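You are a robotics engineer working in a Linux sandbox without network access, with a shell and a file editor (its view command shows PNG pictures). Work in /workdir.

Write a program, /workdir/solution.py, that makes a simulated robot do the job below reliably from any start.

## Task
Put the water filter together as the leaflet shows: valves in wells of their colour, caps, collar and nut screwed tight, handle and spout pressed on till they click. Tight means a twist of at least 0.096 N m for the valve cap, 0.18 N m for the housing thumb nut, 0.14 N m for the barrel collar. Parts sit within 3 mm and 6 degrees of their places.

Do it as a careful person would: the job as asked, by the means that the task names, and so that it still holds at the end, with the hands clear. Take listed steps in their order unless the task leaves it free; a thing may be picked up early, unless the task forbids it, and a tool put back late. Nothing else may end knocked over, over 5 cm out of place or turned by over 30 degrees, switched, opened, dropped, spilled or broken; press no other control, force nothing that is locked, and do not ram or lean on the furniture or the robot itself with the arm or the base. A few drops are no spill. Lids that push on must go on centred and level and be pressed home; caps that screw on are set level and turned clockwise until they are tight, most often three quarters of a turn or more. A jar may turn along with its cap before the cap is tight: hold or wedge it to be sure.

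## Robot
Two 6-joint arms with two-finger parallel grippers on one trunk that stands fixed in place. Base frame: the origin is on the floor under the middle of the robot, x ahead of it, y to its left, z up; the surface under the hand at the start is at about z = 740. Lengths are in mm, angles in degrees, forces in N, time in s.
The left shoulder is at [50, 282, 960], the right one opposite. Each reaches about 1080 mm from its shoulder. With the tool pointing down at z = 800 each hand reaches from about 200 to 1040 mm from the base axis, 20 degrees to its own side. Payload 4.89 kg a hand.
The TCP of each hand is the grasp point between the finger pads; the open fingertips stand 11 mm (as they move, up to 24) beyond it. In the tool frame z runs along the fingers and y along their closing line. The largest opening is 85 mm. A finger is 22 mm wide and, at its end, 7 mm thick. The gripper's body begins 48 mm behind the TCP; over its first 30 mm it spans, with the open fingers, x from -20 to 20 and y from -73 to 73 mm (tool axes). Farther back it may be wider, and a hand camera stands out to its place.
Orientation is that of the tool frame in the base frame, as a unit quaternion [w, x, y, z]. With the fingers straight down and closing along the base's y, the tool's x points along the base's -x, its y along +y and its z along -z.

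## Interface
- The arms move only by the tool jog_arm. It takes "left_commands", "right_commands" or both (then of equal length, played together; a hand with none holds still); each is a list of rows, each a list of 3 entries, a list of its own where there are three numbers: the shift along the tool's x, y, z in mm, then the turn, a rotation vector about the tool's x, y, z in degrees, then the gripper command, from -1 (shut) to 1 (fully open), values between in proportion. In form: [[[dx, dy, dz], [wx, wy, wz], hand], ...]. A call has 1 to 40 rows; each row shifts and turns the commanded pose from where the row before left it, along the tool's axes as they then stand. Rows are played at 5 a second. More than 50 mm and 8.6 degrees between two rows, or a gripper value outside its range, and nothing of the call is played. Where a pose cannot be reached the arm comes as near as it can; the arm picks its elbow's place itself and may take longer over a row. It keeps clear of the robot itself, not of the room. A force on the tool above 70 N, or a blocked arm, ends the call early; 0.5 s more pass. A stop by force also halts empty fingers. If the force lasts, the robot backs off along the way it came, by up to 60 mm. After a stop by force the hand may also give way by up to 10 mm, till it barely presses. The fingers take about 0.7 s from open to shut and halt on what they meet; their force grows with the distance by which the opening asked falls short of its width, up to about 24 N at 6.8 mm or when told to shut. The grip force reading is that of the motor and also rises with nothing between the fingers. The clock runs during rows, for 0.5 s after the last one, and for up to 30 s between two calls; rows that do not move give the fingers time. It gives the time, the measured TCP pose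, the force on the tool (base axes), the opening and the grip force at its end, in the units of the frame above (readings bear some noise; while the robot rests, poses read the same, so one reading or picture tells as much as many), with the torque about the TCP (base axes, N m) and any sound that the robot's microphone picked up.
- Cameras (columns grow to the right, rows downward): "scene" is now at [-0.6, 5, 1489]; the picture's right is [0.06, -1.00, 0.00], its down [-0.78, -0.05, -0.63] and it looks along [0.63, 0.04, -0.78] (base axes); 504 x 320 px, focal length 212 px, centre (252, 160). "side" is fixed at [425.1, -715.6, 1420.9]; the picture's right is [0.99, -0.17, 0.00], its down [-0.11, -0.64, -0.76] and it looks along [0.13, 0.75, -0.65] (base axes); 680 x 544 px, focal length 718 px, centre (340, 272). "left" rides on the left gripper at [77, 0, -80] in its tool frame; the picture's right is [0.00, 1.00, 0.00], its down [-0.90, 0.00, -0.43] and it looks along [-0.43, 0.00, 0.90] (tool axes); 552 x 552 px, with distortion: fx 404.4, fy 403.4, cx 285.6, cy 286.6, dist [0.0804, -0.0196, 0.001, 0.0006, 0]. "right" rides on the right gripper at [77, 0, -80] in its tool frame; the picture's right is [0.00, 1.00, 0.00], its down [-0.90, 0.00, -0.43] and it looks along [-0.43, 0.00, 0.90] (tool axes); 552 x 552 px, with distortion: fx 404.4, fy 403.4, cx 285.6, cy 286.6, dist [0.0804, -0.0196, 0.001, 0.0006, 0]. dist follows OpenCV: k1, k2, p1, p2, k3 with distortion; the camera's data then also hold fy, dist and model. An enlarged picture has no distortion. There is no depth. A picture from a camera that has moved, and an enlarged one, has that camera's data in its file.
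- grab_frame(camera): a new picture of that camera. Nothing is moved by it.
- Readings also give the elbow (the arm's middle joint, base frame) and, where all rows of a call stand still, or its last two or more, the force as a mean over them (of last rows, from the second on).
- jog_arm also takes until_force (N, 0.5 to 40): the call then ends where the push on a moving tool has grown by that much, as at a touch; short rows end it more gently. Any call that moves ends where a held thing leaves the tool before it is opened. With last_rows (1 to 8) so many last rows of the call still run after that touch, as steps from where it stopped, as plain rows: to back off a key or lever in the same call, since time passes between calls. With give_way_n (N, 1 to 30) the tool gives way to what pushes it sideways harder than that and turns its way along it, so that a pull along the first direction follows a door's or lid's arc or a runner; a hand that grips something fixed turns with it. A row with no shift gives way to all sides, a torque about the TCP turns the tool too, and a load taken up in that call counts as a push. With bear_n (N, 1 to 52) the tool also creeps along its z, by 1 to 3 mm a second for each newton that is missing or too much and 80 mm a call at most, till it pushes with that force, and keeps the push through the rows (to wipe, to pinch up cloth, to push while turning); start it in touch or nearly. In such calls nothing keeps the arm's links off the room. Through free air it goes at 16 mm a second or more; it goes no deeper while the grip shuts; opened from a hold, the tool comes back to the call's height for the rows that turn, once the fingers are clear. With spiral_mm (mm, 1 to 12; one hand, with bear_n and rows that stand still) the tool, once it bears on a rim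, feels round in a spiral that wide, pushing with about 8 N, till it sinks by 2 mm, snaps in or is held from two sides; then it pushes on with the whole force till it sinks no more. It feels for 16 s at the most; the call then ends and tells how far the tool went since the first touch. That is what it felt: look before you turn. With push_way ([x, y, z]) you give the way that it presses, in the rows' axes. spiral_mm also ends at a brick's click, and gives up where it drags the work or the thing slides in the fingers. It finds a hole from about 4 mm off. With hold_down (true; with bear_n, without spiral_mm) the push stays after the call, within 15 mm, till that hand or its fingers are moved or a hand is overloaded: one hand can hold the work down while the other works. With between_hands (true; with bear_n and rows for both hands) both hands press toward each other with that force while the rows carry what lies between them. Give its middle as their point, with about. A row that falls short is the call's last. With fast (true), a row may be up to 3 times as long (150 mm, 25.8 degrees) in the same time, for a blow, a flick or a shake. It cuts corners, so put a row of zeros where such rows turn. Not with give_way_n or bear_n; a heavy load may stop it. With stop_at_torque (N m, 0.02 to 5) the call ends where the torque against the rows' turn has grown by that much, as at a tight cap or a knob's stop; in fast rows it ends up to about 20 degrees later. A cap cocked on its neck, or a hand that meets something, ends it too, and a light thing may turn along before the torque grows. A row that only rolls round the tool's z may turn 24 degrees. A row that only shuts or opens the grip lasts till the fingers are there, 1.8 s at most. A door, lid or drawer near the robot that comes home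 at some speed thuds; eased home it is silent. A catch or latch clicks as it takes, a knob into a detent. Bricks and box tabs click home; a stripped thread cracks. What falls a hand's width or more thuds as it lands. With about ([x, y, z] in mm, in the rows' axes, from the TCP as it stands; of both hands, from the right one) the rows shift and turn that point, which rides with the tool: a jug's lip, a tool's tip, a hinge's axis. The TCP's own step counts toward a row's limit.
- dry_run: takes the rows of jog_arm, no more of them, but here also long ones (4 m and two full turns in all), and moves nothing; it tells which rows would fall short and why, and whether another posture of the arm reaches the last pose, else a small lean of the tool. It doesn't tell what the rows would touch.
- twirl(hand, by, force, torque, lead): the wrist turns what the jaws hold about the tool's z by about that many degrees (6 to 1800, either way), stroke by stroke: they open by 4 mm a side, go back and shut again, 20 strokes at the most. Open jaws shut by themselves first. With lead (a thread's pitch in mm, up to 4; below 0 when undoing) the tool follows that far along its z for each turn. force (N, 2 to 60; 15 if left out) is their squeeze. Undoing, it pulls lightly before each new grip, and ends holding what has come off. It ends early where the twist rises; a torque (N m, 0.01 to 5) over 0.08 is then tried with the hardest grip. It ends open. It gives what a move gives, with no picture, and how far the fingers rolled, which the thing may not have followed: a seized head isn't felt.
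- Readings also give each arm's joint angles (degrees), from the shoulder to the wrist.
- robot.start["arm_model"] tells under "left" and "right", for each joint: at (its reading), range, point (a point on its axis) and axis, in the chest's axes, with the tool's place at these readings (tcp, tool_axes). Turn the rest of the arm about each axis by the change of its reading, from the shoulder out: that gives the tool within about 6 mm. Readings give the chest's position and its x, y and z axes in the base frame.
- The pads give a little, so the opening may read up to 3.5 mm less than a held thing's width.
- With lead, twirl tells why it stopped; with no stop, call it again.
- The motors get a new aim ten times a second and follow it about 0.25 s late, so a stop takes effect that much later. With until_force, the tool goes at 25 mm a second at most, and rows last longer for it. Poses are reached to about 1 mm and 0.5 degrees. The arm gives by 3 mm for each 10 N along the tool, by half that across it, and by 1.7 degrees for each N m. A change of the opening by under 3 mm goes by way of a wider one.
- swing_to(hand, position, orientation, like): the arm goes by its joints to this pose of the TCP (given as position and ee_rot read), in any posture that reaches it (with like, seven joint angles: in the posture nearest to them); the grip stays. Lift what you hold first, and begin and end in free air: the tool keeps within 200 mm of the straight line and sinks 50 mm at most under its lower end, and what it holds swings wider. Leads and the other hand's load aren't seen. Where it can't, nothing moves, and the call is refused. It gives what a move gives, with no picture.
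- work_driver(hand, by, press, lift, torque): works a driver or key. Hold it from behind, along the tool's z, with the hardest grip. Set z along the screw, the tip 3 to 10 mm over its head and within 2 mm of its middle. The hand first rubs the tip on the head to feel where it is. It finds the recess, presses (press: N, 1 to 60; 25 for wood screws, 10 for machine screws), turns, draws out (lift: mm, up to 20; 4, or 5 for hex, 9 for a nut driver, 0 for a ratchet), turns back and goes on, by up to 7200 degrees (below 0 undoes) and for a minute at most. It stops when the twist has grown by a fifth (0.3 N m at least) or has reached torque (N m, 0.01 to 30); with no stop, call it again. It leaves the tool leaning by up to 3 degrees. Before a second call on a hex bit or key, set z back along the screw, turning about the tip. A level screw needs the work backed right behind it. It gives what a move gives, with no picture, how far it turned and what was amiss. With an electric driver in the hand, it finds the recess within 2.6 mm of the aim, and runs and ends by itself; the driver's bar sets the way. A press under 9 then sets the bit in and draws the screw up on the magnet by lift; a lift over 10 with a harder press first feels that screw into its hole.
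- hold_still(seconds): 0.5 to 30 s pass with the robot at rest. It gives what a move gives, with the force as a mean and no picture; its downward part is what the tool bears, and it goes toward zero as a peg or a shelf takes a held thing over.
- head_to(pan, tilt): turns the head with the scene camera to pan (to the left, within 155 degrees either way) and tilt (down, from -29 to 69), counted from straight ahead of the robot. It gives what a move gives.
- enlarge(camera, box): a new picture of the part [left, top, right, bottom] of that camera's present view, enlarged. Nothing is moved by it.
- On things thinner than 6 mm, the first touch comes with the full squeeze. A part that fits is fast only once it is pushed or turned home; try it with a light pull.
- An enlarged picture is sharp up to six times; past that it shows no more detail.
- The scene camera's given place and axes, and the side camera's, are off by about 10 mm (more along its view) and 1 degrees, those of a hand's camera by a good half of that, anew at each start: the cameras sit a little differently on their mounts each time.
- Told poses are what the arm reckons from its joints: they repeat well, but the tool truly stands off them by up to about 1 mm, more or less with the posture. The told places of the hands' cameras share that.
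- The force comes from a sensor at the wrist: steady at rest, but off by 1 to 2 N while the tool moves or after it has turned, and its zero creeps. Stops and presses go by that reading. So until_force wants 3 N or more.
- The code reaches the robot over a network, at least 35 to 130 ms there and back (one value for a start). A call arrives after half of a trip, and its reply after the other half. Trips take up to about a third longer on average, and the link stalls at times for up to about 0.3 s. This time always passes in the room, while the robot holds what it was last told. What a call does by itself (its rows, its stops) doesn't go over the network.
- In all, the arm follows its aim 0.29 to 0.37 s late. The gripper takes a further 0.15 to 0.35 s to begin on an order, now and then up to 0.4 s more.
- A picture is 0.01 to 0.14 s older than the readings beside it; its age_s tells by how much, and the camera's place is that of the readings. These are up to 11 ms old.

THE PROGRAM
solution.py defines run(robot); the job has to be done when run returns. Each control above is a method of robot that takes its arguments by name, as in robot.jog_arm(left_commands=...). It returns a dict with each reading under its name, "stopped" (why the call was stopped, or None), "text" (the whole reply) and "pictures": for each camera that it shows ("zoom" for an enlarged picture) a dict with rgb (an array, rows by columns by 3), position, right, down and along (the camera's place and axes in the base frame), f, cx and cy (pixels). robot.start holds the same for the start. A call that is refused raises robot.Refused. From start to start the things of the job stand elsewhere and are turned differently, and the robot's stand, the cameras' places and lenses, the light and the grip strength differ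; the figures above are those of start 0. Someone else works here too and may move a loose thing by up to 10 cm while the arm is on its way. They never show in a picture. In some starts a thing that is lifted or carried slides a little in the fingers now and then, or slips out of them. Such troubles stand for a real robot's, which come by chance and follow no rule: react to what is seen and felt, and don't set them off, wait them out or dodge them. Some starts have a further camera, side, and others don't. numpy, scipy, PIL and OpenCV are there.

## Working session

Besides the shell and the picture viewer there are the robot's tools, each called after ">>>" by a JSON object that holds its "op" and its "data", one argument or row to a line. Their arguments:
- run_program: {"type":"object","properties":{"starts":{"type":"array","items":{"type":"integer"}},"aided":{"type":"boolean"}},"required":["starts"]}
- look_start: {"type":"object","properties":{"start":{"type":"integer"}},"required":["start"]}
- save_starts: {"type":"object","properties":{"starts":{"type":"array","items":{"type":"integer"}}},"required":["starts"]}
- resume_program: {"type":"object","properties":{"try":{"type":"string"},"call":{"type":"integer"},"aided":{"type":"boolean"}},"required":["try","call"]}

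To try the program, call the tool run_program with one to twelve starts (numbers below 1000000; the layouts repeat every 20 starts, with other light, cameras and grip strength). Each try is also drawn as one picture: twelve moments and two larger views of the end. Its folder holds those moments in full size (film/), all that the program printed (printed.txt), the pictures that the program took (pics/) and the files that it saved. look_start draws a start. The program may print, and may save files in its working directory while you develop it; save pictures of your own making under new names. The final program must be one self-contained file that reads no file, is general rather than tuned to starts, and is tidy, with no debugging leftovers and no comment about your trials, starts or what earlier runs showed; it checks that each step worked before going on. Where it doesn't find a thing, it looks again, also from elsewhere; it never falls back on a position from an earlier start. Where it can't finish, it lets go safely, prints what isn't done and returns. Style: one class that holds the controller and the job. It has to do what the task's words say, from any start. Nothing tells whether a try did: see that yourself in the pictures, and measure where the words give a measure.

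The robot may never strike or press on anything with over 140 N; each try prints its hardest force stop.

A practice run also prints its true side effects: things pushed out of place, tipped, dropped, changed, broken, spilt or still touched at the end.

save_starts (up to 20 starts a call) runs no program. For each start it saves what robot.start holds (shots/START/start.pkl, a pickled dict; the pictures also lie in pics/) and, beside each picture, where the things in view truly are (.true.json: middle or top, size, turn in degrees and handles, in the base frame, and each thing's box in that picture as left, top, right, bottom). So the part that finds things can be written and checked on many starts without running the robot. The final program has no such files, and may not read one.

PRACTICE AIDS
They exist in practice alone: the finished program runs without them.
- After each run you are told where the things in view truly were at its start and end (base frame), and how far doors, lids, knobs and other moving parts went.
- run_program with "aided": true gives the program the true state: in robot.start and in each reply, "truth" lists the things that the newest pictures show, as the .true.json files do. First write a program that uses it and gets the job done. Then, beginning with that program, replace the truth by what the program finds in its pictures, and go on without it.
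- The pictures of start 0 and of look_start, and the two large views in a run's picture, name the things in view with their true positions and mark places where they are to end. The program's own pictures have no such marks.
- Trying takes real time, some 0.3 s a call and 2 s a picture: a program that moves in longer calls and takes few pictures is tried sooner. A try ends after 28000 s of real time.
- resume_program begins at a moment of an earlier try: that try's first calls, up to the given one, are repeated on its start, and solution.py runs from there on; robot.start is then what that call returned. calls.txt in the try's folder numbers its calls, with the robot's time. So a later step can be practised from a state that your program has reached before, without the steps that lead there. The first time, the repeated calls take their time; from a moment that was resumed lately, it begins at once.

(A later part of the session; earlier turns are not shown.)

```bash
cd /workdir && cat src/d_find.py
```

```text
# ---------------------------------------------------------------- finding things


def tints(view):
    """Log ratios of red to green and of green to blue, and log brightness."""
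    logs = np.log(cv2.GaussianBlur(view.rgb, (0, 0), 0.9) + 8)
    return np.dstack([logs[..., 0] - logs[..., 1], logs[..., 1] - logs[..., 2], logs.max(2)])


def wood_tint(view):
    """The commonest brownish tint of a picture."""
    values = tints(view)[::3, ::3].reshape(-1, 3)
    values = values[values[:, 2] >= np.percentile(values[:, 2], 50)]
    counts, reds, greens = np.histogram2d(values[:, 0], values[:, 1], 24, [(0.03, 0.27), (0.18, 0.46)])
    i, j = np.unravel_index(cv2.blur(counts, (3, 3)).argmax(), counts.shape)
    off = np.abs(values[:, :2] - (reds[i], greens[j])).max(1)
    return np.median(values[off <= off.min() + 0.04], axis=0)


def colours(view, wood):
    """Masks of the colours that the job's things have, judged against the table's wood."""
    red, green, light = np.moveaxis(tints(view) - wood, 2, 0)
    masks = {
        "wood": (np.abs(red - 0.01) < 0.06) & (np.abs(green - 0.01) < 0.08) & (light > -0.9),
        "red": (red > 0.45) & (green < 0.22),
        "orange": (red > 0.36) & (green > 0.28),
        "yellow": (red < 0.33) & (green > 0.35),
        "teal": (red < -0.5) & (green > -0.42),
        "blue": (red < -0.25) & (green < -0.5),
        "black": (np.abs(red + 0.1) < 0.12) & (green < -0.1) & (light < -0.6),
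        "pale": (np.abs(red + 0.1) < 0.08) & (green < -0.09) & (light > -0.45),
    }
    return {name: mask.astype(np.uint8) & view.free for name, mask in masks.items()}


CELL = 3.0
CORNER = np.array([60.0, -810.0])
CELLS = (380, 540)
GROUND = lattice(*(CORNER[i] + CELL * np.arange(CELLS[i]) for i in (0, 1)), [TABLE]).reshape(*CELLS, 3)


def cells(points):
    """Where places lie on a chart of the table, as its pixels."""
    return ((np.asarray(points)[..., :2] - CORNER) / CELL)[..., ::-1]


def disc(radius):
    return cv2.getStructuringElement(cv2.MORPH_ELLIPSE, (2 * int(radius / CELL) + 1,) * 2)


def chart_table(views):
    """Where the table is bare, where parts may lie, and the heights of the stands and of the leaflet."""
    bare = sum(lookup(view.colours["wood"], project(view, carry(inverse(view.pose), GROUND)), False) for view in views)
    covered = cv2.medianBlur(np.uint8(bare == 0), 5)
    vast = cv2.morphologyEx(cv2.medianBlur(covered, 13), cv2.MORPH_OPEN, np.ones((41, 41), np.uint8))
    vast = cv2.dilate(vast, disc(25)) & covered | vast
    leaflet = vast * (np.cumsum(1 - vast, axis=0) > 20)
    heights = np.where(vast, np.minimum(2 * CELL * np.cumsum(leaflet, axis=0), 270) * leaflet, 12 * covered)
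    return Bag(covered=covered, usable=1 - vast, heights=heights.astype(np.float32))


def guess_base(chart):
    """The two poses of the base, end for end, that fit the likeliest oblong on the chart."""
    covered, best = chart.covered.astype(np.float32), (-np.inf, None)
    around = lattice(spread(170, CELL), spread(170, CELL), [0])
    for yaw in range(0, 180, 2):
        x, y, _ = np.abs(around @ spin((0, 0, yaw))).T
        inside = (x < 146) & (y < 39)
        border = (x < 161) & (y < 54) & ~inside
        pattern = (inside / inside.sum() - border / border.sum()).reshape(len(spread(170, CELL)), -1)
        _, score, _, (column, row) = cv2.minMaxLoc(cv2.filter2D(covered, -1, pattern))
        if score > best[0]:
            best = score, [upright(*GROUND[row, column], yaw + turn) for turn in (0, 180)]
    return best[1]


def rests(kind):
    """The poses in which a part stands as it is laid out."""
    return [upright(0, 0, TABLE + kind.foot, yaw) for yaw in range(0, 360, 10 if kind.shape.tubes else 360)]


def sees(view, kind, pose):
    pixel = project(view, carry(inverse(view.pose) @ pose, kind.shape.middle))
    return bool(lookup(view.free, pixel[None], False)[0])


def judge(views, kind, found):
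    """Lowers a fit's match where the part's colour is missing from its place."""
    shares = []
    for view in views:
        mask = silhouette(view, kind.shape, found.pose) & view.free
        shares.append((view.colours[kind.colour] & mask).sum() / max(1, mask.sum()))
    found.match *= min(1.0, np.mean(shares) / (0.15 if kind.colour == "pale" else 0.5), found.share / 0.5)
    return found


def find_parts(views, kind, poses, allowed):
    """Fits of a kind of part to the patches of its colour, the best first."""
    fits, span = [], spread(kind.radius + kind.height / 2, 1.5)
    for view in views:
        eye, turn = view.pose[:3, 3], view.pose[:3, :3]
        _, _, stats, middles = cv2.connectedComponentsWithStats(cv2.medianBlur(view.colours[kind.colour], 3))
        for area, middle in zip(stats[1:, 4], middles[1:]):
            ray = unit(turn @ np.r_[(middle - view.centre) / view.f, 1])
            tried = []
            for rest in poses:
                centre = carry(rest, kind.shape.middle)
                place = eye + ray * (centre[2] - eye[2]) / ray[2]
                size = area / scale(view, place) ** 2 * (ray @ turn[:, 2]) ** 3
                if 0.35 * kind.radius ** 2 < size < 9000 and allowed(place):
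                    shifts = lattice(span, span, [0])
                    axis = np.outer(spread(kind.shape.middle[2], 5), rest[:3, 2])
                    miss = np.linalg.norm(np.cross(shifts[:, None] + axis, ray), axis=2).min(1)
                    tried.append(slide(view, kind.shape, frame(place - centre) @ rest, shifts[miss < kind.radius + 4]))
            for _, pose in sorted(tried, key=lambda pair: -pair[0])[:1 + len(tried) // 30]:
                if not any(np.allclose(pose, other.pose, atol=np.array([0.2, 0.2, 0.2, 2.5])) for other in fits):
                    some = [other for other in views if other is view or sees(other, kind, pose)]
                    fits.append(judge(some, kind, refine(some, kind.shape, pose, (3, 3, 0, 0, 0, 5), 5)))
    return sorted(fits, key=lambda found: -found.match)
```

```bash
cd /workdir && cat src/e_job.py
```

```text
# ---------------------------------------------------------------- the job

STILL = ((0, 0, 0), (0, 0, 0))
HIGH = TABLE + 215


class Mishap(Exception):
    """Something did not go as planned."""


class FilterJob:
    """Drives the robot through the leaflet."""

    def __init__(self, robot):
        self.robot = robot
        self.now = dict(robot.start)
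        self.lens = {hand: make_view(robot.start["pictures"][hand]) for hand in ARMS}
        self.mount = {hand: inverse(self.pose(hand)) @ self.lens[hand].told for hand in ARMS}
        self.opening = dict.fromkeys(ARMS, 85.0)
        self.held = dict.fromkeys(ARMS)
        self.wood = {}
        self.chart = self.base = None
        self.things, self.done = [], []

    # ------------------------------------------------------------ moving

    def call(self, name, **arguments):
        reply = getattr(self.robot, name)(**arguments)
        self.now.update(reply)
        return reply

    def pose(self, hand):
        w, x, y, z = self.now[f"{hand}_ee_rot"]
        return frame(self.now[f"{hand}_position"], Rotation.from_quat([x, y, z, w]).as_matrix())

    def width(self, hand):
        return self.now[f"{hand}_gripper_width"]

    def jog(self, hand, rows, **options):
        """Plays rows of (shift, turn) and sees to it that a held part is still there."""
        grip = float(np.clip(self.opening[hand] / 42.5 - 1, -1, 1))
        rows = [[np.array(shift, float).tolist(), np.array(turn, float).tolist(), grip] for shift, turn in rows]
        for first in range(0, len(rows), 40):
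            reply = self.call("jog_arm", **{f"{hand}_commands": rows[first:first + 40]}, **options)
            held = self.held[hand]
            if held and (self.width(hand) < 0.5 * held.width or "left the tool" in (reply["stopped"] or "")):
                self.held[hand] = None
                raise Mishap(f"the {held.name} slipped out of the fingers")
            if reply["stopped"]:
                break
        return reply

    def move(self, hand, *goals, stride=45.0, **options):
        way = between(hand, [self.pose(hand), *goals], stride)
        links = [inverse(a) @ b for a, b in zip(way, way[1:])]
        rows = [(link[:3, 3], turn_of(link[:3, :3])) for link in links]
        if max(np.linalg.norm(turn) for _, turn in rows) > 8.5:
            options["fast"] = True
        reply = self.jog(hand, rows + [STILL], **options)
        if reply["stopped"] or np.linalg.norm(self.pose(hand)[:3, 3] - goals[-1][:3, 3]) > 12:
            raise Mishap(f"the {hand} hand did not get to its place ({reply['stopped']})")

    def grip(self, hand, opening):
        self.opening[hand] = opening
        self.jog(hand, [STILL])

    def heights(self, without=None):
        """The chart of heights with the base and the loose parts drawn in."""
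        heights = self.chart.heights.copy()
        posts = [(carry(self.base, (x, y, DECK)), 14) for x, y in lattice(spread(135, 15), spread(25, 25))]
        bodies = [(self.base, assembly(self.done))]
        bodies += [(thing.pose, KINDS[thing.name].shape) for thing in self.things if thing is not without]
        for pose, body in bodies:
            rings = [((x, 0, z), r) for x, profile in body.lathes for a, b in zip(profile, profile[1:])
                     for r, z in np.linspace(a, b, 2 + int(abs(b[1] - a[1]) / 10))]
            rings += [(point, r) for r, path in body.tubes for point in path]
            posts += [(carry(pose, point) + (0, 0, r * np.hypot(*pose[:2, 2])), r) for point, r in rings]
        for place, radius in sorted(posts, key=lambda post: post[0][2]):
            cv2.circle(heights, tuple(int(round(c)) for c in cells(place)), int(round(radius / CELL)),
                       float(place[2] - TABLE), -1)
        return TABLE + np.maximum(heights, self.chart.heights)

    def travel(self, hand, goal):
        """Goes to a pose over whatever stands in between, around the leaflet if that is lower."""
        self.park(other(hand))
        start, held = self.pose(hand), self.held[hand]
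        points = hand_points(max(self.width(hand), self.opening[hand]))
        if held:
            points = np.vstack([points, carry(held.pose, bulk(KINDS[held.name], 5))])
        heights = cv2.dilate(self.heights(), disc(12))
        near, far = sorted((start, goal), key=lambda pose: pose[0, 3])
        ways = []
        for corner in ([], [frame((near[0, 3], *far[1:3, 3]), far[:3, :3])]):
            way = between(hand, [at_height(pose, 0) for pose in (start, *corner, goal)], 12, 6)
            spots = np.array([carry(pose, points) for pose in way])
            floor = (np.maximum(lookup(heights, cells(spots), False) + 20, TABLE + 50) - spots[..., 2]).max(1)
            floor = np.maximum.accumulate(np.maximum(floor, start[2, 3] if held else HIGH))
            floor = np.r_[floor[2:], floor[-1], floor[-1]]
            ways.append((floor[-1] + 40 * len(corner), [at_height(pose, z) for pose, z in zip(way, floor)]))
        self.move(hand, *min(ways, key=lambda way: way[0])[1], goal)

    def soar(self, hand, goal):
        """Goes to a pose that is above everything on the table."""
        start = self.pose(hand)
        back = min(0.0, 780 / gap(start[:3, 3], ARMS[hand]) - 1) * (start[:2, 3] - ARMS[hand])
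        self.move(hand, at_height(start, max(start[2, 3], HIGH)), at_height(frame((*back, 0)) @ start, goal[2, 3]), goal)

    def park(self, hand):
        place = (400, 1.15 * ARMS[hand][1], TABLE + 350)
        if np.linalg.norm(self.pose(hand)[:3, 3] - place) > 20:
            self.soar(hand, tool(place, 0))

    # ------------------------------------------------------------ looking

    def see(self, hand, points=None):
        """A view from a hand's camera, enlarged to some points if these are given."""
        if points is None:
            picture = self.call("grab_frame", camera=hand)["pictures"][hand]
        else:
            pixels = project(self.lens[hand], carry(inverse(self.pose(hand) @ self.mount[hand]), points))
            full = np.array(self.lens[hand].free.shape[::-1]) - 1
            side = int(np.clip(np.ptp(pixels, axis=0).max(), 100, full.min()))
            left, top = np.clip((pixels.min(0) + pixels.max(0) - side) / 2, 0, full - side).astype(int).tolist()
            picture = self.call("enlarge", camera=hand, box=[left, top, left + side, top + side])["pictures"]["zoom"]
        view = make_view(picture)
        view.hand, view.tool = hand, self.pose(hand)
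        view.pose = view.tool @ self.mount[hand]
        hide_fingers(view, self.mount[hand], self.width(hand))
        if hand in self.wood:
            view.colours = colours(view, self.wood[hand])
        return view

    def sweep(self, shift=0.0):
        """Pictures of the whole table from above, and its chart."""
        views = []
        for hand in ARMS:
            self.park(other(hand))
            mine = []
            for x, y, pitch in ((700, 370, 14), (700, 90, 14), (450, 90, 25), (450, 370, 25)):
                self.soar(hand, tool((x + shift, np.sign(ARMS[hand][1]) * (y + shift), TABLE + 350), 0, pitch))
                mine.append(self.see(hand))
            self.wood[hand] = np.median([wood_tint(view) for view in mine], axis=0)
            for view in mine:
                view.colours = colours(view, self.wood[hand])
            views += mine
        self.chart = chart_table(views)
        return views

    def spot_base(self, view, guess):
        """The base's fit in one view, within a finger's width of a guess."""
        body, span = assembly(self.done), spread(28, 2)
        tried = [slide(view, body, guess @ upright(0, 0, 0, yaw), lattice(span, span, spread(16, 4)), 2)
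                 for yaw in spread(4, 2)]
        return refine([view], body, max(tried, key=lambda pair: pair[0])[1], (5, 5, 5, 0, 0, 3), 6)

    def find_base(self, views):
        fits = [self.spot_base(view, guess) for guess in guess_base(self.chart) for view in views
                if edges_in(view, assembly(self.done), inverse(view.pose) @ guess).share > 0.6]
        best = max(fits, key=lambda found: found.match, default=None)
        if not best or best.match < 0.35:
            raise Mishap("the filter base was not seen")
        self.base = at_height(best.pose, TABLE)

    def calibrate(self, hand):
        """Measures how the hand's camera really sits, from pictures of the base taken all round it."""
        self.park(other(hand))
        place = self.base[:2, 3]
        self.soar(hand, tool((*place, TABLE + 320), easy_yaw(hand, place), 20))
        views = [self.see(hand)]
        for yaw, height in ((80, 190), (0, 190), (-80, 190), (-80, 310)):
            self.move(hand, tool((*place, TABLE + height), yaw))
            views.append(self.see(hand))
        self.solve_mount(hand, views)

    def solve_mount(self, hand, views):
        body, seen = assembly([]), [self.spot_base(view, self.base).pose for view in views]
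        rough = np.linalg.lstsq(np.vstack([np.c_[-view.pose[:3, :3], np.eye(3, 2)] for view in views]),
                                np.hstack([pose[:3, 3] - (0, 0, TABLE) for pose in seen]), rcond=None)[0]

        def sight(view):
            return view, body, lambda x: inverse(view.pose @ frame(x[:3], spin(x[3:6]))) @ upright(*x[6:])

        found = fit([sight(view) for view in views], [*rough[:3], 0, 0, 0, *rough[3:], TABLE, heading(seen[2])],
                    [5, 5, 5, 1, 1, 1, 6, 6, 0.01, 2], (14, 10, 8, 6, 4, 3, 2.5))
        if found.match < 0.5:
            raise Mishap(f"the {hand} camera could not be measured")
        self.mount[hand] = self.mount[hand] @ frame(found.x[:3], spin(found.x[3:6]))
        self.base = upright(*found.x[6:])

    def take_stock(self, views):
        """Lists the parts that are still to be fitted."""
        def allowed(place):
            x, y, _ = np.abs(carry(inverse(self.base), place))
            return lookup(self.chart.usable, cells([place]), False)[0] and (x > 146 or y > 40)

        for view in views:
            view.pose = view.tool @ self.mount[view.hand]
        wanted, self.things = [one.name for one in STEPS[len(self.done):]], []
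        fits = [(name, found) for name in set(wanted)
                for found in find_parts(views, KINDS[name], rests(KINDS[name]), allowed) if found.match > 0.45]
        for name, found in sorted(fits, key=lambda pair: -pair[1].match):
            if name in wanted and all(gap(found.pose[:3, 3], thing.pose[:3, 3]) > 15 for thing in self.things):
                wanted.remove(name)
                self.things.append(Bag(name=name, pose=found.pose))

    def survey(self, shift=0.0):
        views = self.sweep(shift)
        self.find_base(views)
        self.take_stock(views)

    def check_things(self, view):
        """Makes sure that no part in view has been moved."""
        for thing in self.things:
            body = KINDS[thing.name].shape
            mask = silhouette(view, body, thing.pose)
            if mask.any() and view.colours["wood"][mask > 0].mean() > 0.85:
                found = refine([view], body, thing.pose, (1, 1, 0, 0, 0, 0))
                if found.share > 0.95 and found.match < 0.2:
                    raise Mishap(f"the {thing.name} is no longer where it was")

    def site(self, one, height):
        """The pose of a step's part with its bottom at a height over the deck."""
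        return self.base @ frame((SITES[one.site][0], 0, DECK + height))

    # ------------------------------------------------------------ fetching

    def crowding(self, pose, opening, heights):
        """How much of the hand would be in things, or close to them."""
        spots = carry(pose, hand_points(opening))
        return sum(weight * np.clip(lookup(chart, cells(spots), False) + margin - spots[:, 2], 0, 5).sum()
                   for chart, margin, weight in zip(heights, (0, 3, 6), (1, 0.1, 0.01)))

    def best_grasp(self, hand, thing):
        kind, heights = KINDS[thing.name], self.heights(without=thing)
        heights = [cv2.dilate(heights, disc(margin)) for margin in (3, 9, 21)]
        place = carry(thing.pose, (0, 0, kind.hold + tips(kind.width)))
        yaws = heading(thing.pose) + 180 + np.array([0, 12, -12]) if kind.shape.tubes else spread(180, 10)
        grasps = [tool(place, yaw) for yaw in yaws if abs(wrap(yaw - easy_yaw(hand, place))) < 169]
        return min(grasps, key=lambda grasp: self.crowding(grasp, kind.width + 16, heights)
                   + abs(wrist_turn(hand, grasp)) / 300 * (not kind.shape.tubes))

    def pick(self, hand, thing):
        kind, grasp = KINDS[thing.name], self.best_grasp(hand, thing)
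        self.opening[hand] = 85.0
        self.travel(hand, at_height(grasp, HIGH))
        self.check_things(self.see(hand))
        self.opening[hand] = kind.width + 16
        above = frame((0, 0, kind.height - kind.hold + 25))
        self.move(hand, above @ grasp)
        view = self.see(hand, carry(thing.pose, bulk(kind, margin=10)))
        found = judge([view], kind, refine([view], kind.shape, thing.pose, (3, 3, 0, 0, 0, 3 * len(kind.shape.tubes))))
        if found.match < 0.25:
            raise Mishap(f"the {thing.name} is no longer where it was")
        grasp, thing.pose = frame(found.pose[:3, 3] - thing.pose[:3, 3]) @ grasp, found.pose
        self.move(hand, frame((0, 0, -15)) @ above @ grasp, grasp, stride=5, until_force=10)
        self.grip(hand, 0.0)
        if not -5 < self.width(hand) - kind.width < 3:
            raise Mishap(f"the fingers did not get hold of the {thing.name}")
        self.things = [rest for rest in self.things if rest is not thing]
        self.held[hand] = Bag(name=thing.name, width=self.width(hand), pose=inverse(self.pose(hand)) @ thing.pose)
        self.move(hand, frame((0, 0, 25)) @ self.pose(hand), stride=10)

    def fetch(self, one):
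        """Takes a step's part into a hand that reaches its site, and tells which."""
        goal = self.site(one, 0)[:3, 3]
        choices = [(max(gap(thing.pose[:3, 3], ARMS[hand]), gap(goal, ARMS[hand])), hand, thing)
                   for thing in self.things if thing.name == one.name for hand in ARMS]
        if not choices:
            raise Mishap(f"no {one.name} was seen")
        _, hand, thing = min(choices, key=lambda choice: choice[0])
        self.pick(hand, thing)
        return hand

    # ------------------------------------------------------------ fitting

    def working_yaw(self, hand, one):
        """A yaw of the hand that keeps the fingers off the site's neighbours and the camera's view clear."""
        place, along = self.site(one, 0)[:3, 3], heading(self.base)
        if one.kind.shape.tubes:
            return along - heading(DOWN @ self.held[hand].pose[:3, :3])
        offsets = {"red well": (40, 0, -30), "blue well": (220, 140)}.get(one.site, (140, -140, 40, -40))
        yaws = [along + offset for offset in offsets if abs(wrap(along + offset - easy_yaw(hand, place))) < 160]
        return yaws[0] if "well" in one.site else min(yaws, key=lambda yaw: abs(wrap(yaw)))

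    def holding_at(self, hand, place, yaw):
        """The tool's pose that has the held part upright with its bottom at a place."""
        held = self.held[hand].pose
        axes = tool(place, yaw)[:3, :3]
        axes = spin(np.degrees(np.cross(axes @ held[:3, 2], (0, 0, 1)))) @ axes
        return frame(place - axes @ held[:3, 3], axes)

    def level(self, hand):
        """Height of the held part's bottom over the deck."""
        return (self.pose(hand) @ self.held[hand].pose)[2, 3] - TABLE - DECK

    def measure_hold(self, hand, view):
        """Finds how the part sits in the fingers."""
        held = self.held[hand]
        body, pose = KINDS[held.name].shape, view.tool @ held.pose
        found = refine([view], body, pose, (1, 1, 1, 0, 0, 3 * len(body.tubes)))
        if found.match < 0.2:
            raise Mishap(f"the {held.name} could not be made out in the fingers")
        held.pose = inverse(view.tool) @ found.pose

    def offer(self, hand, one):
        """Brings the held part right over its site, measuring both in one picture."""
        kind, top, yaw = one.kind, one.gates[0], self.working_yaw(hand, one)
        self.travel(hand, self.holding_at(hand, self.site(one, top + 22)[:3, 3], yaw) @ frame((-0.8 * kind.radius, 0, 0)))
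        view = self.see(hand, np.vstack([carry(self.site(one, top - 8), lattice(*[(-20, 20)] * 3)),
                                         carry(self.pose(hand) @ self.held[hand].pose, bulk(kind))]))
        self.measure_hold(hand, view)
        view.free &= 1 - cv2.dilate(silhouette(view, kind.shape, view.tool @ self.held[hand].pose), np.ones((9, 9)))
        found = refine([view], assembly(self.done, one.site), self.base, (2, 2, 0, 0, 0, 0), 4)
        if found.match < 0.2:
            raise Mishap(f"the {one.site} is not where it was")
        self.base = found.pose
        yaw = self.working_yaw(hand, one)
        self.move(hand, self.holding_at(hand, self.site(one, top + 10)[:3, 3], yaw))
        self.move(hand, self.holding_at(hand, self.site(one, top + 3)[:3, 3], yaw))

    def sink(self, hand, one, goal, force):
        """Lowers the held part toward a level, slowly at the gates, until it pushes with a force."""
        level, rows = self.level(hand), []
        down = -self.pose(hand)[2, :3]
        while level > goal + 0.05:
            stride = 1.2 if any(-2 < level - gate < 7 for gate in [*one.gates, goal + 1]) else 4.5
            rows.append((down * min(stride, level - goal), (0, 0, 0)))
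            level -= stride
        return self.jog(hand, rows + [STILL], until_force=force)

    def insert(self, hand, one):
        """Lowers the part to where it is let go, screwed or pressed."""
        goal = one.free_at or (one.thread.start if one.thread else one.seat)
        enough = one.gates[0] - 4 if one.snaps else goal + 1.3
        for attempt in range(4):
            before = self.level(hand)
            self.sink(hand, one, goal - (0 if one.free_at else 2), 5)
            if self.level(hand) < enough:
                return
            if attempt and before - self.level(hand) < 1.5:
                self.jog(hand, [STILL] * 2, bear_n=8, spiral_mm=2.5)
        raise Mishap(f"the {one.name} does not go onto the {one.site}")

    def let_go(self, hand):
        """Opens the fingers a little and draws the hand up."""
        self.held[hand] = None
        self.grip(hand, min(85.0, self.width(hand) + 14))
        self.move(hand, frame((0, 0, 30)) @ self.pose(hand), at_height(self.pose(hand), HIGH + 10), stride=30)

    def inspect(self, hand, one):
        """Looks whether a step's part has stayed in its seat, and where the base now is."""
        view = self.see(hand)
        found = refine([view], assembly(self.done + [one]), self.base, (3, 3, 0, 0, 0, 2), 6)
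        if found.match > 0.3:
            self.base = found.pose
        found = refine([view], assembly(self.done + [one], one), self.base, (0, 0, 2, 0, 0, 0))
        if found.match < 0.25 or abs(found.x[2]) > 3:
            raise Mishap(f"the {one.name} was not seen in its seat")

    def install(self, one):
        hand = self.fetch(one)
        self.offer(hand, one)
        self.insert(hand, one)
        if one.thread:
            self.screw(hand, one)
        if one.snaps:
            self.press(hand, one)
        self.let_go(hand)
        self.inspect(hand, one)

    def work(self):
        views = self.sweep()
        self.find_base(views)
        for hand in ("right", "left"):
            self.calibrate(hand)
        self.take_stock(views)
        self.chart = chart_table(views)
        for one in STEPS:
            for attempt in range(3):
                try:
                    self.install(one)
                    break
                except Mishap as trouble:
                    print(trouble)
                    for hand in ARMS:
                        if self.pose(hand)[2, 3] < HIGH + 30:
                            self.let_go(hand)
                        self.opening[hand] = 85.0
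                    self.survey()
            else:
                return
            self.done.append(one)
        for hand in ARMS:
            self.park(hand)


def run(robot):
    FilterJob(robot).work()
```

```bash
cd /workdir && cat build.sh z_dev.py z_exp.py dev.py sec.sh mont.py
```

```text
#!/bin/sh
# build.sh [extra files]: solution.py = src/*.py + extras
cd /workdir && cat src/*.py "$@" > solution.py && python -c "import solution"


# ================= dev only
import pickle, traceback, inspect as _ins
np.set_printoptions(precision=2,suppress=True,linewidth=200)
LOG=None
def log(*a): print(*a,file=LOG,flush=True)
_refine=refine
def refine(*a,**k):
    r=_refine(*a,**k);who=_ins.stack(0)[1].function
    if who not in('find_parts','find_base'): log('  fit',who,r.x,'m %.2f sh %.2f'%(r.match,r.share))
    return r
class Dev(FilterJob):
    n=0;c=0
    def call(s,name,**k):
        r=super().call(name,**k);s.c+=1
        if name in('jog_arm','twirl','swing_to'):
            h=k.get('hand') or [x for x in ARMS if x+'_commands' in k][0]
            st=[f.function for f in _ins.stack(0)[1:6] if f.function not in('jog','install','work','run','call')][:3]
            extra=[l for l in r['text'].split('\n') if not l.startswith(('left','right','chest','head','time','truth'))]
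            p=np.array(r[h+'_position']);p=p if s.base is None or not any(x in st for x in('sink','insert','screw','press','offer','stroke')) else carry(inverse(s.base),p)
            log(f"#{s.c} {r['time_s']}",h[0],'<'.join(st),len(k.get(h+'_commands',[])),p,('L'+str(carry(inverse(s.site(s.one,0)),(s.pose(h)@s.held[h].pose)[:3,3]).round(1)) if s.held[h] else ''),'F',r[h+'_force'],'T',r[h+'_ft_torque'],'w',r[h+'_gripper_width'],r[h+'_grip_force'],'j6',r[h+'_joint angles'][-1],' | '.join(extra)[:200])
        return r
    def see(s,h,points=None):
        v=super().see(h,points);who=_ins.stack(0)[1].function
        pickle.dump(dict(rgb=v.rgb.round().astype(np.uint8),f=v.f,centre=v.centre,free=v.free.copy(),tool=v.tool,pose=v.pose,hand=h,wood=s.wood.get(h),width=s.width(h),base=s.base,done=len(s.done),
            held=s.held[h] and vars(s.held[h]).copy(),things=[vars(t).copy() for t in s.things],truth=s.now.get('truth')),open(f'{s.n:03}_{who}.pkl','wb'));log('  pic',s.n,who);s.n+=1
        return v
    def calibrate(s,h):
        m=s.mount[h];super().calibrate(h);d=inverse(m)@s.mount[h];log('mount',h,d[:3,3],turn_of(d[:3,:3]),'base',s.base[:3,3],heading(s.base))
    def take_stock(s,*a,**k):
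        r=super().take_stock(*a,**k);log('stock',[(t.name,t.pose[:3,3].round(),round(float(np.degrees(np.arccos(np.clip(t.pose[2,2],-1,1)))))) for t in s.things]);return r
    def install(s,one,*a,**k):
        log('=====',one.name,one.site);s.one=one
        try: return super().install(one,*a,**k)
        except Mishap as e: log('MISHAP',e);raise
def run(robot):
    global LOG
    LOG=open('log.txt','w')
    job=JOB(robot)
    try: job.work()
    except Exception: print(traceback.format_exc()[-350:])
    print('done',len(job.done),job.now['time_s'])
JOB=Dev
KINDS['housing thumb nut'].hold=5
class Exp(Dev):
    def screw(s,h,one):
        th=one.thread;w=s.width(h);total=0
        place=s.site(one,0)[:3,3];easy=easy_yaw(h,place);u=wrist_turn(h,s.pose(h))
        if 'well' in one.site:
            c=u-((u+easy-heading(s.base)+90)%180-90);hi,lo=min(c+44,165),max(c-44,-165)
        else: hi,lo=160,-160
        def roll(a,per,lead,dz=0,**k):
            n=int(abs(a)/per)+1
            return s.jog(h,[((0,0,(dz+lead*a/360)/n),(0,0,a/n))]*n+[STILL]*k.pop('still',0),**k)
        def regrip():
            s.held[h]=None;s.grip(h,w+11)
            z=TABLE+DECK+max(th.start-th.pitch*total/360,one.seat)+one.kind.hold+tips(w)
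            roll(wrist_turn(h,s.pose(h))-hi,23.9,0,dz=s.pose(h)[2,3]-z);s.grip(h,0)
        tz=lambda:s.now[h+'_ft_torque'][2]
        goal=th.turns*360-50
        while total<goal-2:
            a=min(wrist_turn(h,s.pose(h))-lo,goal-total);u=wrist_turn(h,s.pose(h))
            r=roll(a,23.9,th.pitch,stop_at_torque=0.15);total+=u-wrist_turn(h,s.pose(h))
            log('total',total);regrip()
        for k in range(3):
            s.jog(h,[((0,0,4),(0,0,0))]+[STILL]*2);t0=tz();log('zero',t0)
            for i in range(9):
                roll(9,13,th.pitch*(k==0),still=2);total+=9;log('total',round(total),'twist',round(tz()-t0,3))
            s.jog(h,[((0,0,-4),(0,0,0))]);regrip()
            s.see(h);log('truth',[(t['name'],t['yaw'],t['foot_top_z']) for t in s.now['truth'] if t['name'] in(one.name,'filter base')])
    def inspect(s,h,one):
        try: super().inspect(h,one)
        except Mishap as e: log('IGNORED',e);print('ignored',e)
    def work(s):
        views=s.sweep();s.find_base(views)
        for h in('right','left'): s.calibrate(h)
        s.take_stock(views);s.chart=chart_table(views);s.one=STEPS[0]
        h='left';rng=np.random.default_rng(1)
        for k in range(3):
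            G=tool(s.base[:3,3]+(0,0,200),rng.uniform(-90,90));o=[]
            def go(P,z,**k): s.move(h,P,**k);o.append((s.pose(h)[:3,3]-G[:3,3]-(0,0,z)).round(1))
            s.move(h,G@frame((-14,0,-22)));up=lambda z:frame((0,0,z))@G
            for z in(3,3,3,3): go(up(z),z)
            for z in (1,-1,-3): go(frame((0,0,-2))@s.pose(h),z,stride=1.2,until_force=9)
            log('MISS',*o)
        for i in(9,11,2):
            s.install(STEPS[i]);s.done.append(STEPS[i])
JOB=Exp
import pickle,glob,sys
from PIL import Image
import numpy as np, cv2
np.set_printoptions(precision=2,suppress=True,linewidth=170)
def load(f): return pickle.load(open(f,'rb'))
def draw(G,view,items,size=500,crop=True):
    px=np.vstack([G['edges_in'](view,s,p).pixels for s,p in items]+[np.zeros((0,2))])
    H,W=view.rgb.shape[:2]
    if crop and len(px):
        lo,hi=px.min(0)-15,px.max(0)+15;c=(lo+hi)/2;w=max(hi-lo);lo=c-w/2
    else: lo=np.zeros(2);w=max(H,W)
    k=size/w
    im=cv2.warpAffine(view.rgb,np.array([[k,0,-lo[0]*k],[0,k,-lo[1]*k]]),(size,size),flags=cv2.INTER_CUBIC)
    im=(255*(im.clip(0,255)/255)**.75).astype(np.uint8)
    for q in (px-lo)*k: cv2.circle(im,(int(q[0]*16),int(q[1]*16)),10,(255,0,255),-1,cv2.LINE_AA,4)
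    return im
def sheet(ims,cols,out='v/m.png'):
    h=max(i.shape[0] for i in ims);w=max(i.shape[1] for i in ims)
    S=np.zeros((h*((len(ims)+cols-1)//cols),w*cols,3),np.uint8)
    for i,m in enumerate(ims): S[h*(i//cols):h*(i//cols)+m.shape[0],w*(i%cols):w*(i%cols)+m.shape[1]]=m
    Image.fromarray(S).save(out)
def plane(G,view,o,ex,ey,xr,yr,k,grid=10):
    xs=np.arange(xr[0],xr[1],1/k);ys=np.arange(yr[1],yr[0],-1/k)
    P=np.array(o)+xs[None,:,None]*np.array(ex)+ys[:,None,None]*np.array(ey)
    im=G['lookup'](view.rgb,G['project'](view,G['carry'](G['inverse'](view.pose),P)))
    im=(255*(im.clip(0,255)/255)**.75).astype(np.uint8)
    ov=im.copy()
    for x in range(int(np.ceil(xr[0]/grid)*grid),int(xr[1]),grid):
        u=int(round((x-xr[0])*k));cv2.line(ov,(u,0),(u,9999),(255,255,255),1);
    for y in range(int(np.ceil(yr[0]/grid)*grid),int(yr[1]),grid):
        u=int(round((yr[1]-y)*k));cv2.line(ov,(0,u),(9999,u),(255,255,255),1)
    im=cv2.addWeighted(im,.7,ov,.3,0)
    for x in range(int(np.ceil(xr[0]/grid)*grid),int(xr[1]),grid): cv2.putText(im,str(x),(int((x-xr[0])*k)+1,10),0,.35,(0,0,0))
    for y in range(int(np.ceil(yr[0]/grid)*grid),int(yr[1]),grid): cv2.putText(im,str(y),(1,int((yr[1]-y)*k)-1),0,.35,(0,0,0))
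    return im
def view(f):
    import solution as S
    p=load(f);v=S.Bag(**p);v.rgb=v.rgb.astype(np.float32)
    if v.wood is not None: v.colours=S.colours(v,v.wood)
    return v
#!/bin/sh
# sec.sh run n : n-th section of the log
awk -v N=$2 '/=====/{k++} k==N' runs/$1/log.txt | sed 's/stopped in row \([0-9]*\) ([a-z]* hand): \(the [a-z]*\).*/STOP \1 \2/' | cut -c1-${3:-200}
import sys,pickle,glob
from PIL import Image,ImageDraw
out,cols,size,rot=sys.argv[1],int(sys.argv[2]),int(sys.argv[3]),int(sys.argv[4])
fs=sys.argv[5:]
W=Image.new('RGB',(cols*size,size*((len(fs)+cols-1)//cols)))
for i,f in enumerate(fs):
    im=Image.fromarray(pickle.load(open(f,'rb'))['rgb']) if f.endswith('pkl') else Image.open(f).convert('RGB')
    im=im.rotate(rot); k=size/max(im.size); im=im.resize((int(im.size[0]*k),int(im.size[1]*k)),Image.LANCZOS)
    ImageDraw.Draw(im).text((2,im.size[1]-12),f.split('/')[-1][:-4],fill=(255,0,255))
    W.paste(im,(size*(i%cols),size*(i//cols)))
W.save(out)
```

```bash
cd /workdir && ls runs && ./sec.sh 008_start0 3 220 | head -50; ./sec.sh 008_start0 13 220 | tail -14; ./sec.sh 008_start0 14 220 | tail -14
```

```text
002_start5
003_start5
004_start5
005_start5
006_start5
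007_start0
007_start11
007_start19
007_start3
007_start7
007_start8
008_start0
008_start1
008_start2
008_start3
009_start0
009_start1
009_start3
009_start4
010_start0
010_start1
010_start4
===== valve cap blue well
#72 130.8 l move<soar<park 16 [ 399.9  482.6 1089.8]  F [-0.8, 0.9, -2.0] T [-0.08, -0.17, -0.01] w 26.7 0.1 j6 -33.0 
#73 135.0 r move<travel<pick 17 [520.5  14.9 956.2]  F [0.5, 4.2, -1.8] T [-0.67, 0.11, 0.0] w 85.3 0.1 j6 -8.5 
  pic 26 pick
#75 137.1 r move<pick<fetch 6 [518.   13.9 815.9]  F [0.8, 3.7, -2.3] T [-0.6, 0.17, 0.0] w 47.2 0.0 j6 -8.8 
  pic 27 pick
  fit pick [-0.43 -0.42 -0.   -0.   -0.    0.  ] m 0.69 sh 1.00
#77 140.1 r move<pick<fetch 11 [518.1  14.2 774.4]  F [0.4, 0.0, -0.3] T [0.01, 0.06, 0.0] w 47.2 0.0 j6 -8.8 
#78 142.4 r grip<pick<fetch 1 [518.1  14.2 774.5]  F [0.4, 0.5, -0.1] T [-0.05, 0.07, 0.01] w 30.0 23.6 j6 -8.8 
#79 144.2 r move<pick<fetch 5 [518.   13.9 799.3] L-0.8 F [0.0, 0.6, -0.6] T [-0.1, 0.0, -0.02] w 30.0 23.8 j6 -8.8 
#80 146.8 r move<travel<offer 9 [-10.91  -6.93 105.2 ] L45.1 F [-1.3, -3.1, 1.6] T [0.53, -0.23, -0.02] w 30.0 23.2 j6 -108.8 
  pic 28 offer
  fit measure_hold [ 0.19  0.77 -0.34  0.   -0.    0.  ] m 0.78 sh 0.60
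  fit offer [-1.18 -0.01 -0.    0.   -0.    0.  ] m 0.60 sh 1.00
#82 148.2 r move<offer 3 [ 0.12 -0.59 92.9 ] L32.5 F [-1.2, -3.1, 1.7] T [0.53, -0.22, 0.0] w 30.0 23.6 j6 -109.8 
#83 149.6 r move<offer 3 [ 0.05  0.71 85.4 ] L25.0 F [-0.9, -2.9, 2.4] T [0.49, -0.17, 0.0] w 30.0 23.4 j6 -109.5 
#84 153.1 r sink<insert 15 [ 0.05  0.51 67.  ] L6.6 F [-0.3, -0.2, -1.5] T [0.03, -0.02, 0.0] w 30.0 23.6 j6 -109.5 STOP 15 the force
#85 154.8 r roll<screw 4 [ 0.04  0.41 68.6 ] L8.2 F [-0.2, 3.3, -1.2] T [-0.54, 0.07, 0.0] w 30.0 23.9 j6 -25.9 
total 83.55891132629687
#86 156.3 r grip<regrip<screw 1 [ 0.04  0.41 68.6 ]  F [0.8, 3.4, -0.7] T [-0.56, 0.17, -0.01] w 41.3 0.0 j6 -25.8 
#87 157.9 r roll<regrip<screw 4 [-0.05  0.51 68.4 ]  F [0.0, -0.4, 0.3] T [0.06, 0.0, -0.01] w 41.3 0.1 j6 -113.6 
#88 159.3 r grip<regrip<screw 1 [ 0.24  0.31 68.6 ]  F [-1.0, -1.1, 1.0] T [-0.04, -0.01, -0.03] w 30.5 23.7 j6 -113.6 
#89 160.8 r roll<screw 4 [ 0.23 -0.09 68.1 ]  F [-3.3, 2.7, -1.8] T [-0.54, 0.09, 0.02] w 30.5 23.8 j6 -26.0 
total 171.14089767532107
#90 162.2 r grip<regrip<screw 1 [ 0.16  0.91 68.1 ]  F [1.1, 3.5, -1.5] T [-0.57, 0.21, 0.0] w 41.3 0.1 j6 -25.9 
#91 163.8 r roll<regrip<screw 4 [ 0.16  0.91 68.1 ]  F [0.1, 0.6, 0.3] T [-0.07, 0.02, -0.02] w 41.3 0.0 j6 -113.9 
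#92 165.3 r grip<regrip<screw 1 [ 0.55  0.6  68.2 ]  F [-2.1, -1.7, 0.0] T [-0.03, -0.04, 0.0] w 30.5 23.5 j6 -114.2 
#93 167.3 r roll<screw 4 [ 0.43 -0.4  67.5 ]  F [-2.9, -1.2, 1.7] T [-0.56, 0.34, 0.03] w 30.5 23.9 j6 -25.5 
total 259.78325177660895
#94 169.1 r grip<regrip<screw 1 [ 0.43 -0.4  67.5 ]  F [2.2, 3.5, -1.5] T [-0.58, 0.37, 0.0] w 41.3 0.1 j6 -25.4 
#95 170.6 r roll<regrip<screw 4 [-0.14  1.11 66.9 ]  F [0.0, -0.4, 0.1] T [0.06, -0.01, -0.01] w 41.3 0.0 j6 -113.7 
#96 172.2 r grip<regrip<screw 1 [ 0.25  0.61 67.  ]  F [-1.5, -1.7, 0.7] T [-0.08, 0.1, 0.01] w 30.5 24.3 j6 -113.8 
#97 173.7 r roll<screw 4 [ 0.43 -0.1  66.4 ]  F [-2.9, 1.8, -1.0] T [-0.48, 0.21, 0.02] w 30.5 23.2 j6 -25.7 
total 347.88739455303
#98 175.1 r grip<regrip<screw 1 [ 0.16  1.11 66.7 ]  F [1.1, 3.8, -1.0] T [-0.61, 0.22, 0.02] w 41.3 0.0 j6 -25.5 
#99 176.8 r roll<regrip<screw 4 [ 0.06  1.21 66.8 ]  F [-0.4, -0.4, -0.3] T [0.06, -0.05, -0.01] w 41.3 0.2 j6 -114.1 
#100 178.3 r grip<regrip<screw 1 [ 0.55  0.7  66.9 ]  F [-2.0, -2.2, 0.6] T [0.01, 0.02, 0.02] w 30.5 23.3 j6 -114.2 
#101 179.9 r roll<screw 4 [ 0.73 -0.4  66.3 ]  F [-3.5, -0.7, 0.9] T [-0.55, 0.24, 0.03] w 30.5 23.8 j6 -25.7 
total 436.40638083626345
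#102 181.7 r grip<regrip<screw 1 [ 0.73 -0.4  66.3 ]  F [1.8, 3.6, -1.5] T [-0.59, 0.32, 0.01] w 41.3 0.1 j6 -25.5 
#103 183.2 r roll<regrip<screw 4 [-0.25  0.82 65.6 ]  F [0.0, 0.4, 0.3] T [-0.07, 0.0, 0.0] w 41.3 0.0 j6 -113.8 
#104 184.6 r grip<regrip<screw 1 [ 0.24  0.31 65.7 ]  F [-2.0, -1.2, 1.3] T [-0.15, 0.02, 0.01] w 30.5 23.5 j6 -113.9 
#105 186.2 r roll<screw 4 [ 0.33 -0.2  65.3 ]  F [-2.8, 1.7, 0.3] T [-0.5, 0.27, 0.03] w 30.5 24.1 j6 -25.8 
total 524.4510472925379
#106 188.7 r grip<regrip<screw 1 [ 0.33 -0.2  65.4 ]  F [1.6, 3.4, -2.3] T [-0.54, 0.29, 0.02] w 41.3 0.0 j6 -25.6 
#107 190.3 r roll<regrip<screw 4 [ 0.35  0.7  64.6 ]  F [-0.1, -1.1, -1.7] T [0.17, -0.03, 0.01] w 41.3 0.2 j6 -113.5 
#108 191.7 r grip<regrip<screw 1 [ 0.64  0.4  64.7 ]  F [-1.5, -2.2, -0.2] T [0.03, 0.04, -0.01] w 30.0 23.7 j6 -113.6 
#109 193.3 r roll<screw 4 [ 0.53 -0.3  64.2 ]  F [-3.0, 0.1, -1.3] T [-0.66, 0.27, 0.05] w 30.0 23.1 j6 -26.2 
total 611.857359890911
#110 195.0 r grip<regrip<screw 1 [ 0.63 -0.3  64.2 ]  F [0.9, 3.7, -1.6] T [-0.59, 0.21, 0.02] w 41.3 0.0 j6 -26.1 
  pic 68 offer
  fit measure_hold [-0.01 -0.59 -0.55 -0.    0.    0.  ] m 0.60 sh 0.71
  fit offer [-0.39 -0.05 -0.   -0.    0.    0.  ] m 0.61 sh 0.81
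#624 1023.9 l move<offer 3 [-59.5   -0.13 181.8 ] L122.4 F [1.7, -2.2, 1.9] T [0.3, 0.28, 0.0] w 41.3 23.7 j6 -23.0 
#625 1025.2 l move<offer 3 [-61.01  -0.4  175.1 ] L115.7 F [1.5, -2.2, 2.4] T [0.27, 0.26, 0.02] w 41.3 23.7 j6 -23.3 
#626 1028.4 l sink<insert 12 [-60.61  -0.41 158.4 ] L99.0 F [-0.4, -0.3, 4.2] T [0.01, -0.03, -0.01] w 41.3 23.1 j6 -23.2 
#627 1030.3 l sink<press 6 [-60.69   0.39 157.5 ] L98.1 F [-1.3, -0.4, 12.3] T [-0.06, 0.06, -0.01] w 41.3 23.2 j6 -23.3 heard: snap
#628 1032.3 l grip<let_go 1 [615.5   4.3 897.6]  F [-0.1, 0.1, -0.3] T [-0.01, -0.01, 0.0] w 55.6 0.1 j6 -23.3 
#629 1034.1 l move<let_go 5 [615.3   3.9 958.4]  F [-0.2, 0.0, -0.5] T [0.0, -0.02, -0.03] w 55.6 0.0 j6 -23.1 
  pic 69 inspect
  fit inspect [ 0.07 -0.36 -0.    0.   -0.   -0.27] m 0.64 sh 0.76
  fit inspect [-0.   -0.   -0.29  0.   -0.    0.  ] m 0.39 sh 1.00
    truth filter base [-6.75 -0.49 61.  ] -89.0 0 [740.0, 863.0]
    truth pump handle [-59.76  -0.59 141.  ] -133.0 0 [864.0, 897.0]
  fit measure_hold [ 0.78  1.65 -2.48  0.    0.   -0.2 ] m 0.54 sh 0.41
  fit offer [-0.45  0.15  0.   -0.    0.   -0.  ] m 0.70 sh 1.00
#641 1055.1 r move<offer 3 [128.92  -0.05  84.6 ] L27.4 F [0.7, 1.0, -0.5] T [-0.15, 0.12, 0.01] w 22.7 24.0 j6 -92.7 
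#642 1056.4 r move<offer 3 [127.52  -0.32  78.1 ] L20.9 F [-0.2, 1.0, -0.1] T [-0.15, -0.04, 0.01] w 22.7 23.9 j6 -92.9 
#643 1058.6 r sink<insert 12 [127.12  -0.12  70.9 ] L13.7 F [0.3, 0.9, -1.2] T [-0.04, 0.05, -0.01] w 22.7 23.9 j6 -92.9 STOP 8 the force
#644 1061.0 r sink<press 8 [126.82  -0.21  59.1 ] L1.9 F [-1.3, 3.1, 6.0] T [0.09, 0.14, -0.01] w 22.7 23.8 j6 -92.9 heard: snap
#645 1062.7 r grip<let_go 1 [ 618.1 -183.3  799.1]  F [1.0, -0.3, 0.7] T [0.04, 0.15, 0.02] w 36.7 0.0 j6 -92.9 
#646 1065.1 r move<let_go 8 [ 618.1 -184.3  962.3]  F [1.1, -0.4, -0.2] T [0.06, 0.15, 0.0] w 36.7 0.0 j6 -92.9 
  pic 73 inspect
  fit inspect [-0.63  0.4   0.   -0.   -0.    0.17] m 0.77 sh 0.62
  fit inspect [-0.   -0.   -0.56  0.   -0.   -0.  ] m 0.84 sh 1.00
    truth filter base [-6.19  0.61 61.  ] -89.0 0 [740.0, 863.0]
    truth spout [140.84   0.67  61.  ] -89.0 0 [770.0, 833.0]
#648 1068.9 r move<soar<park 14 [ 399.9 -482.9 1088.6]  F [2.2, 5.1, -2.8] T [-0.82, 0.4, 0.02] w 36.7 0.1 j6 -33.4 
```

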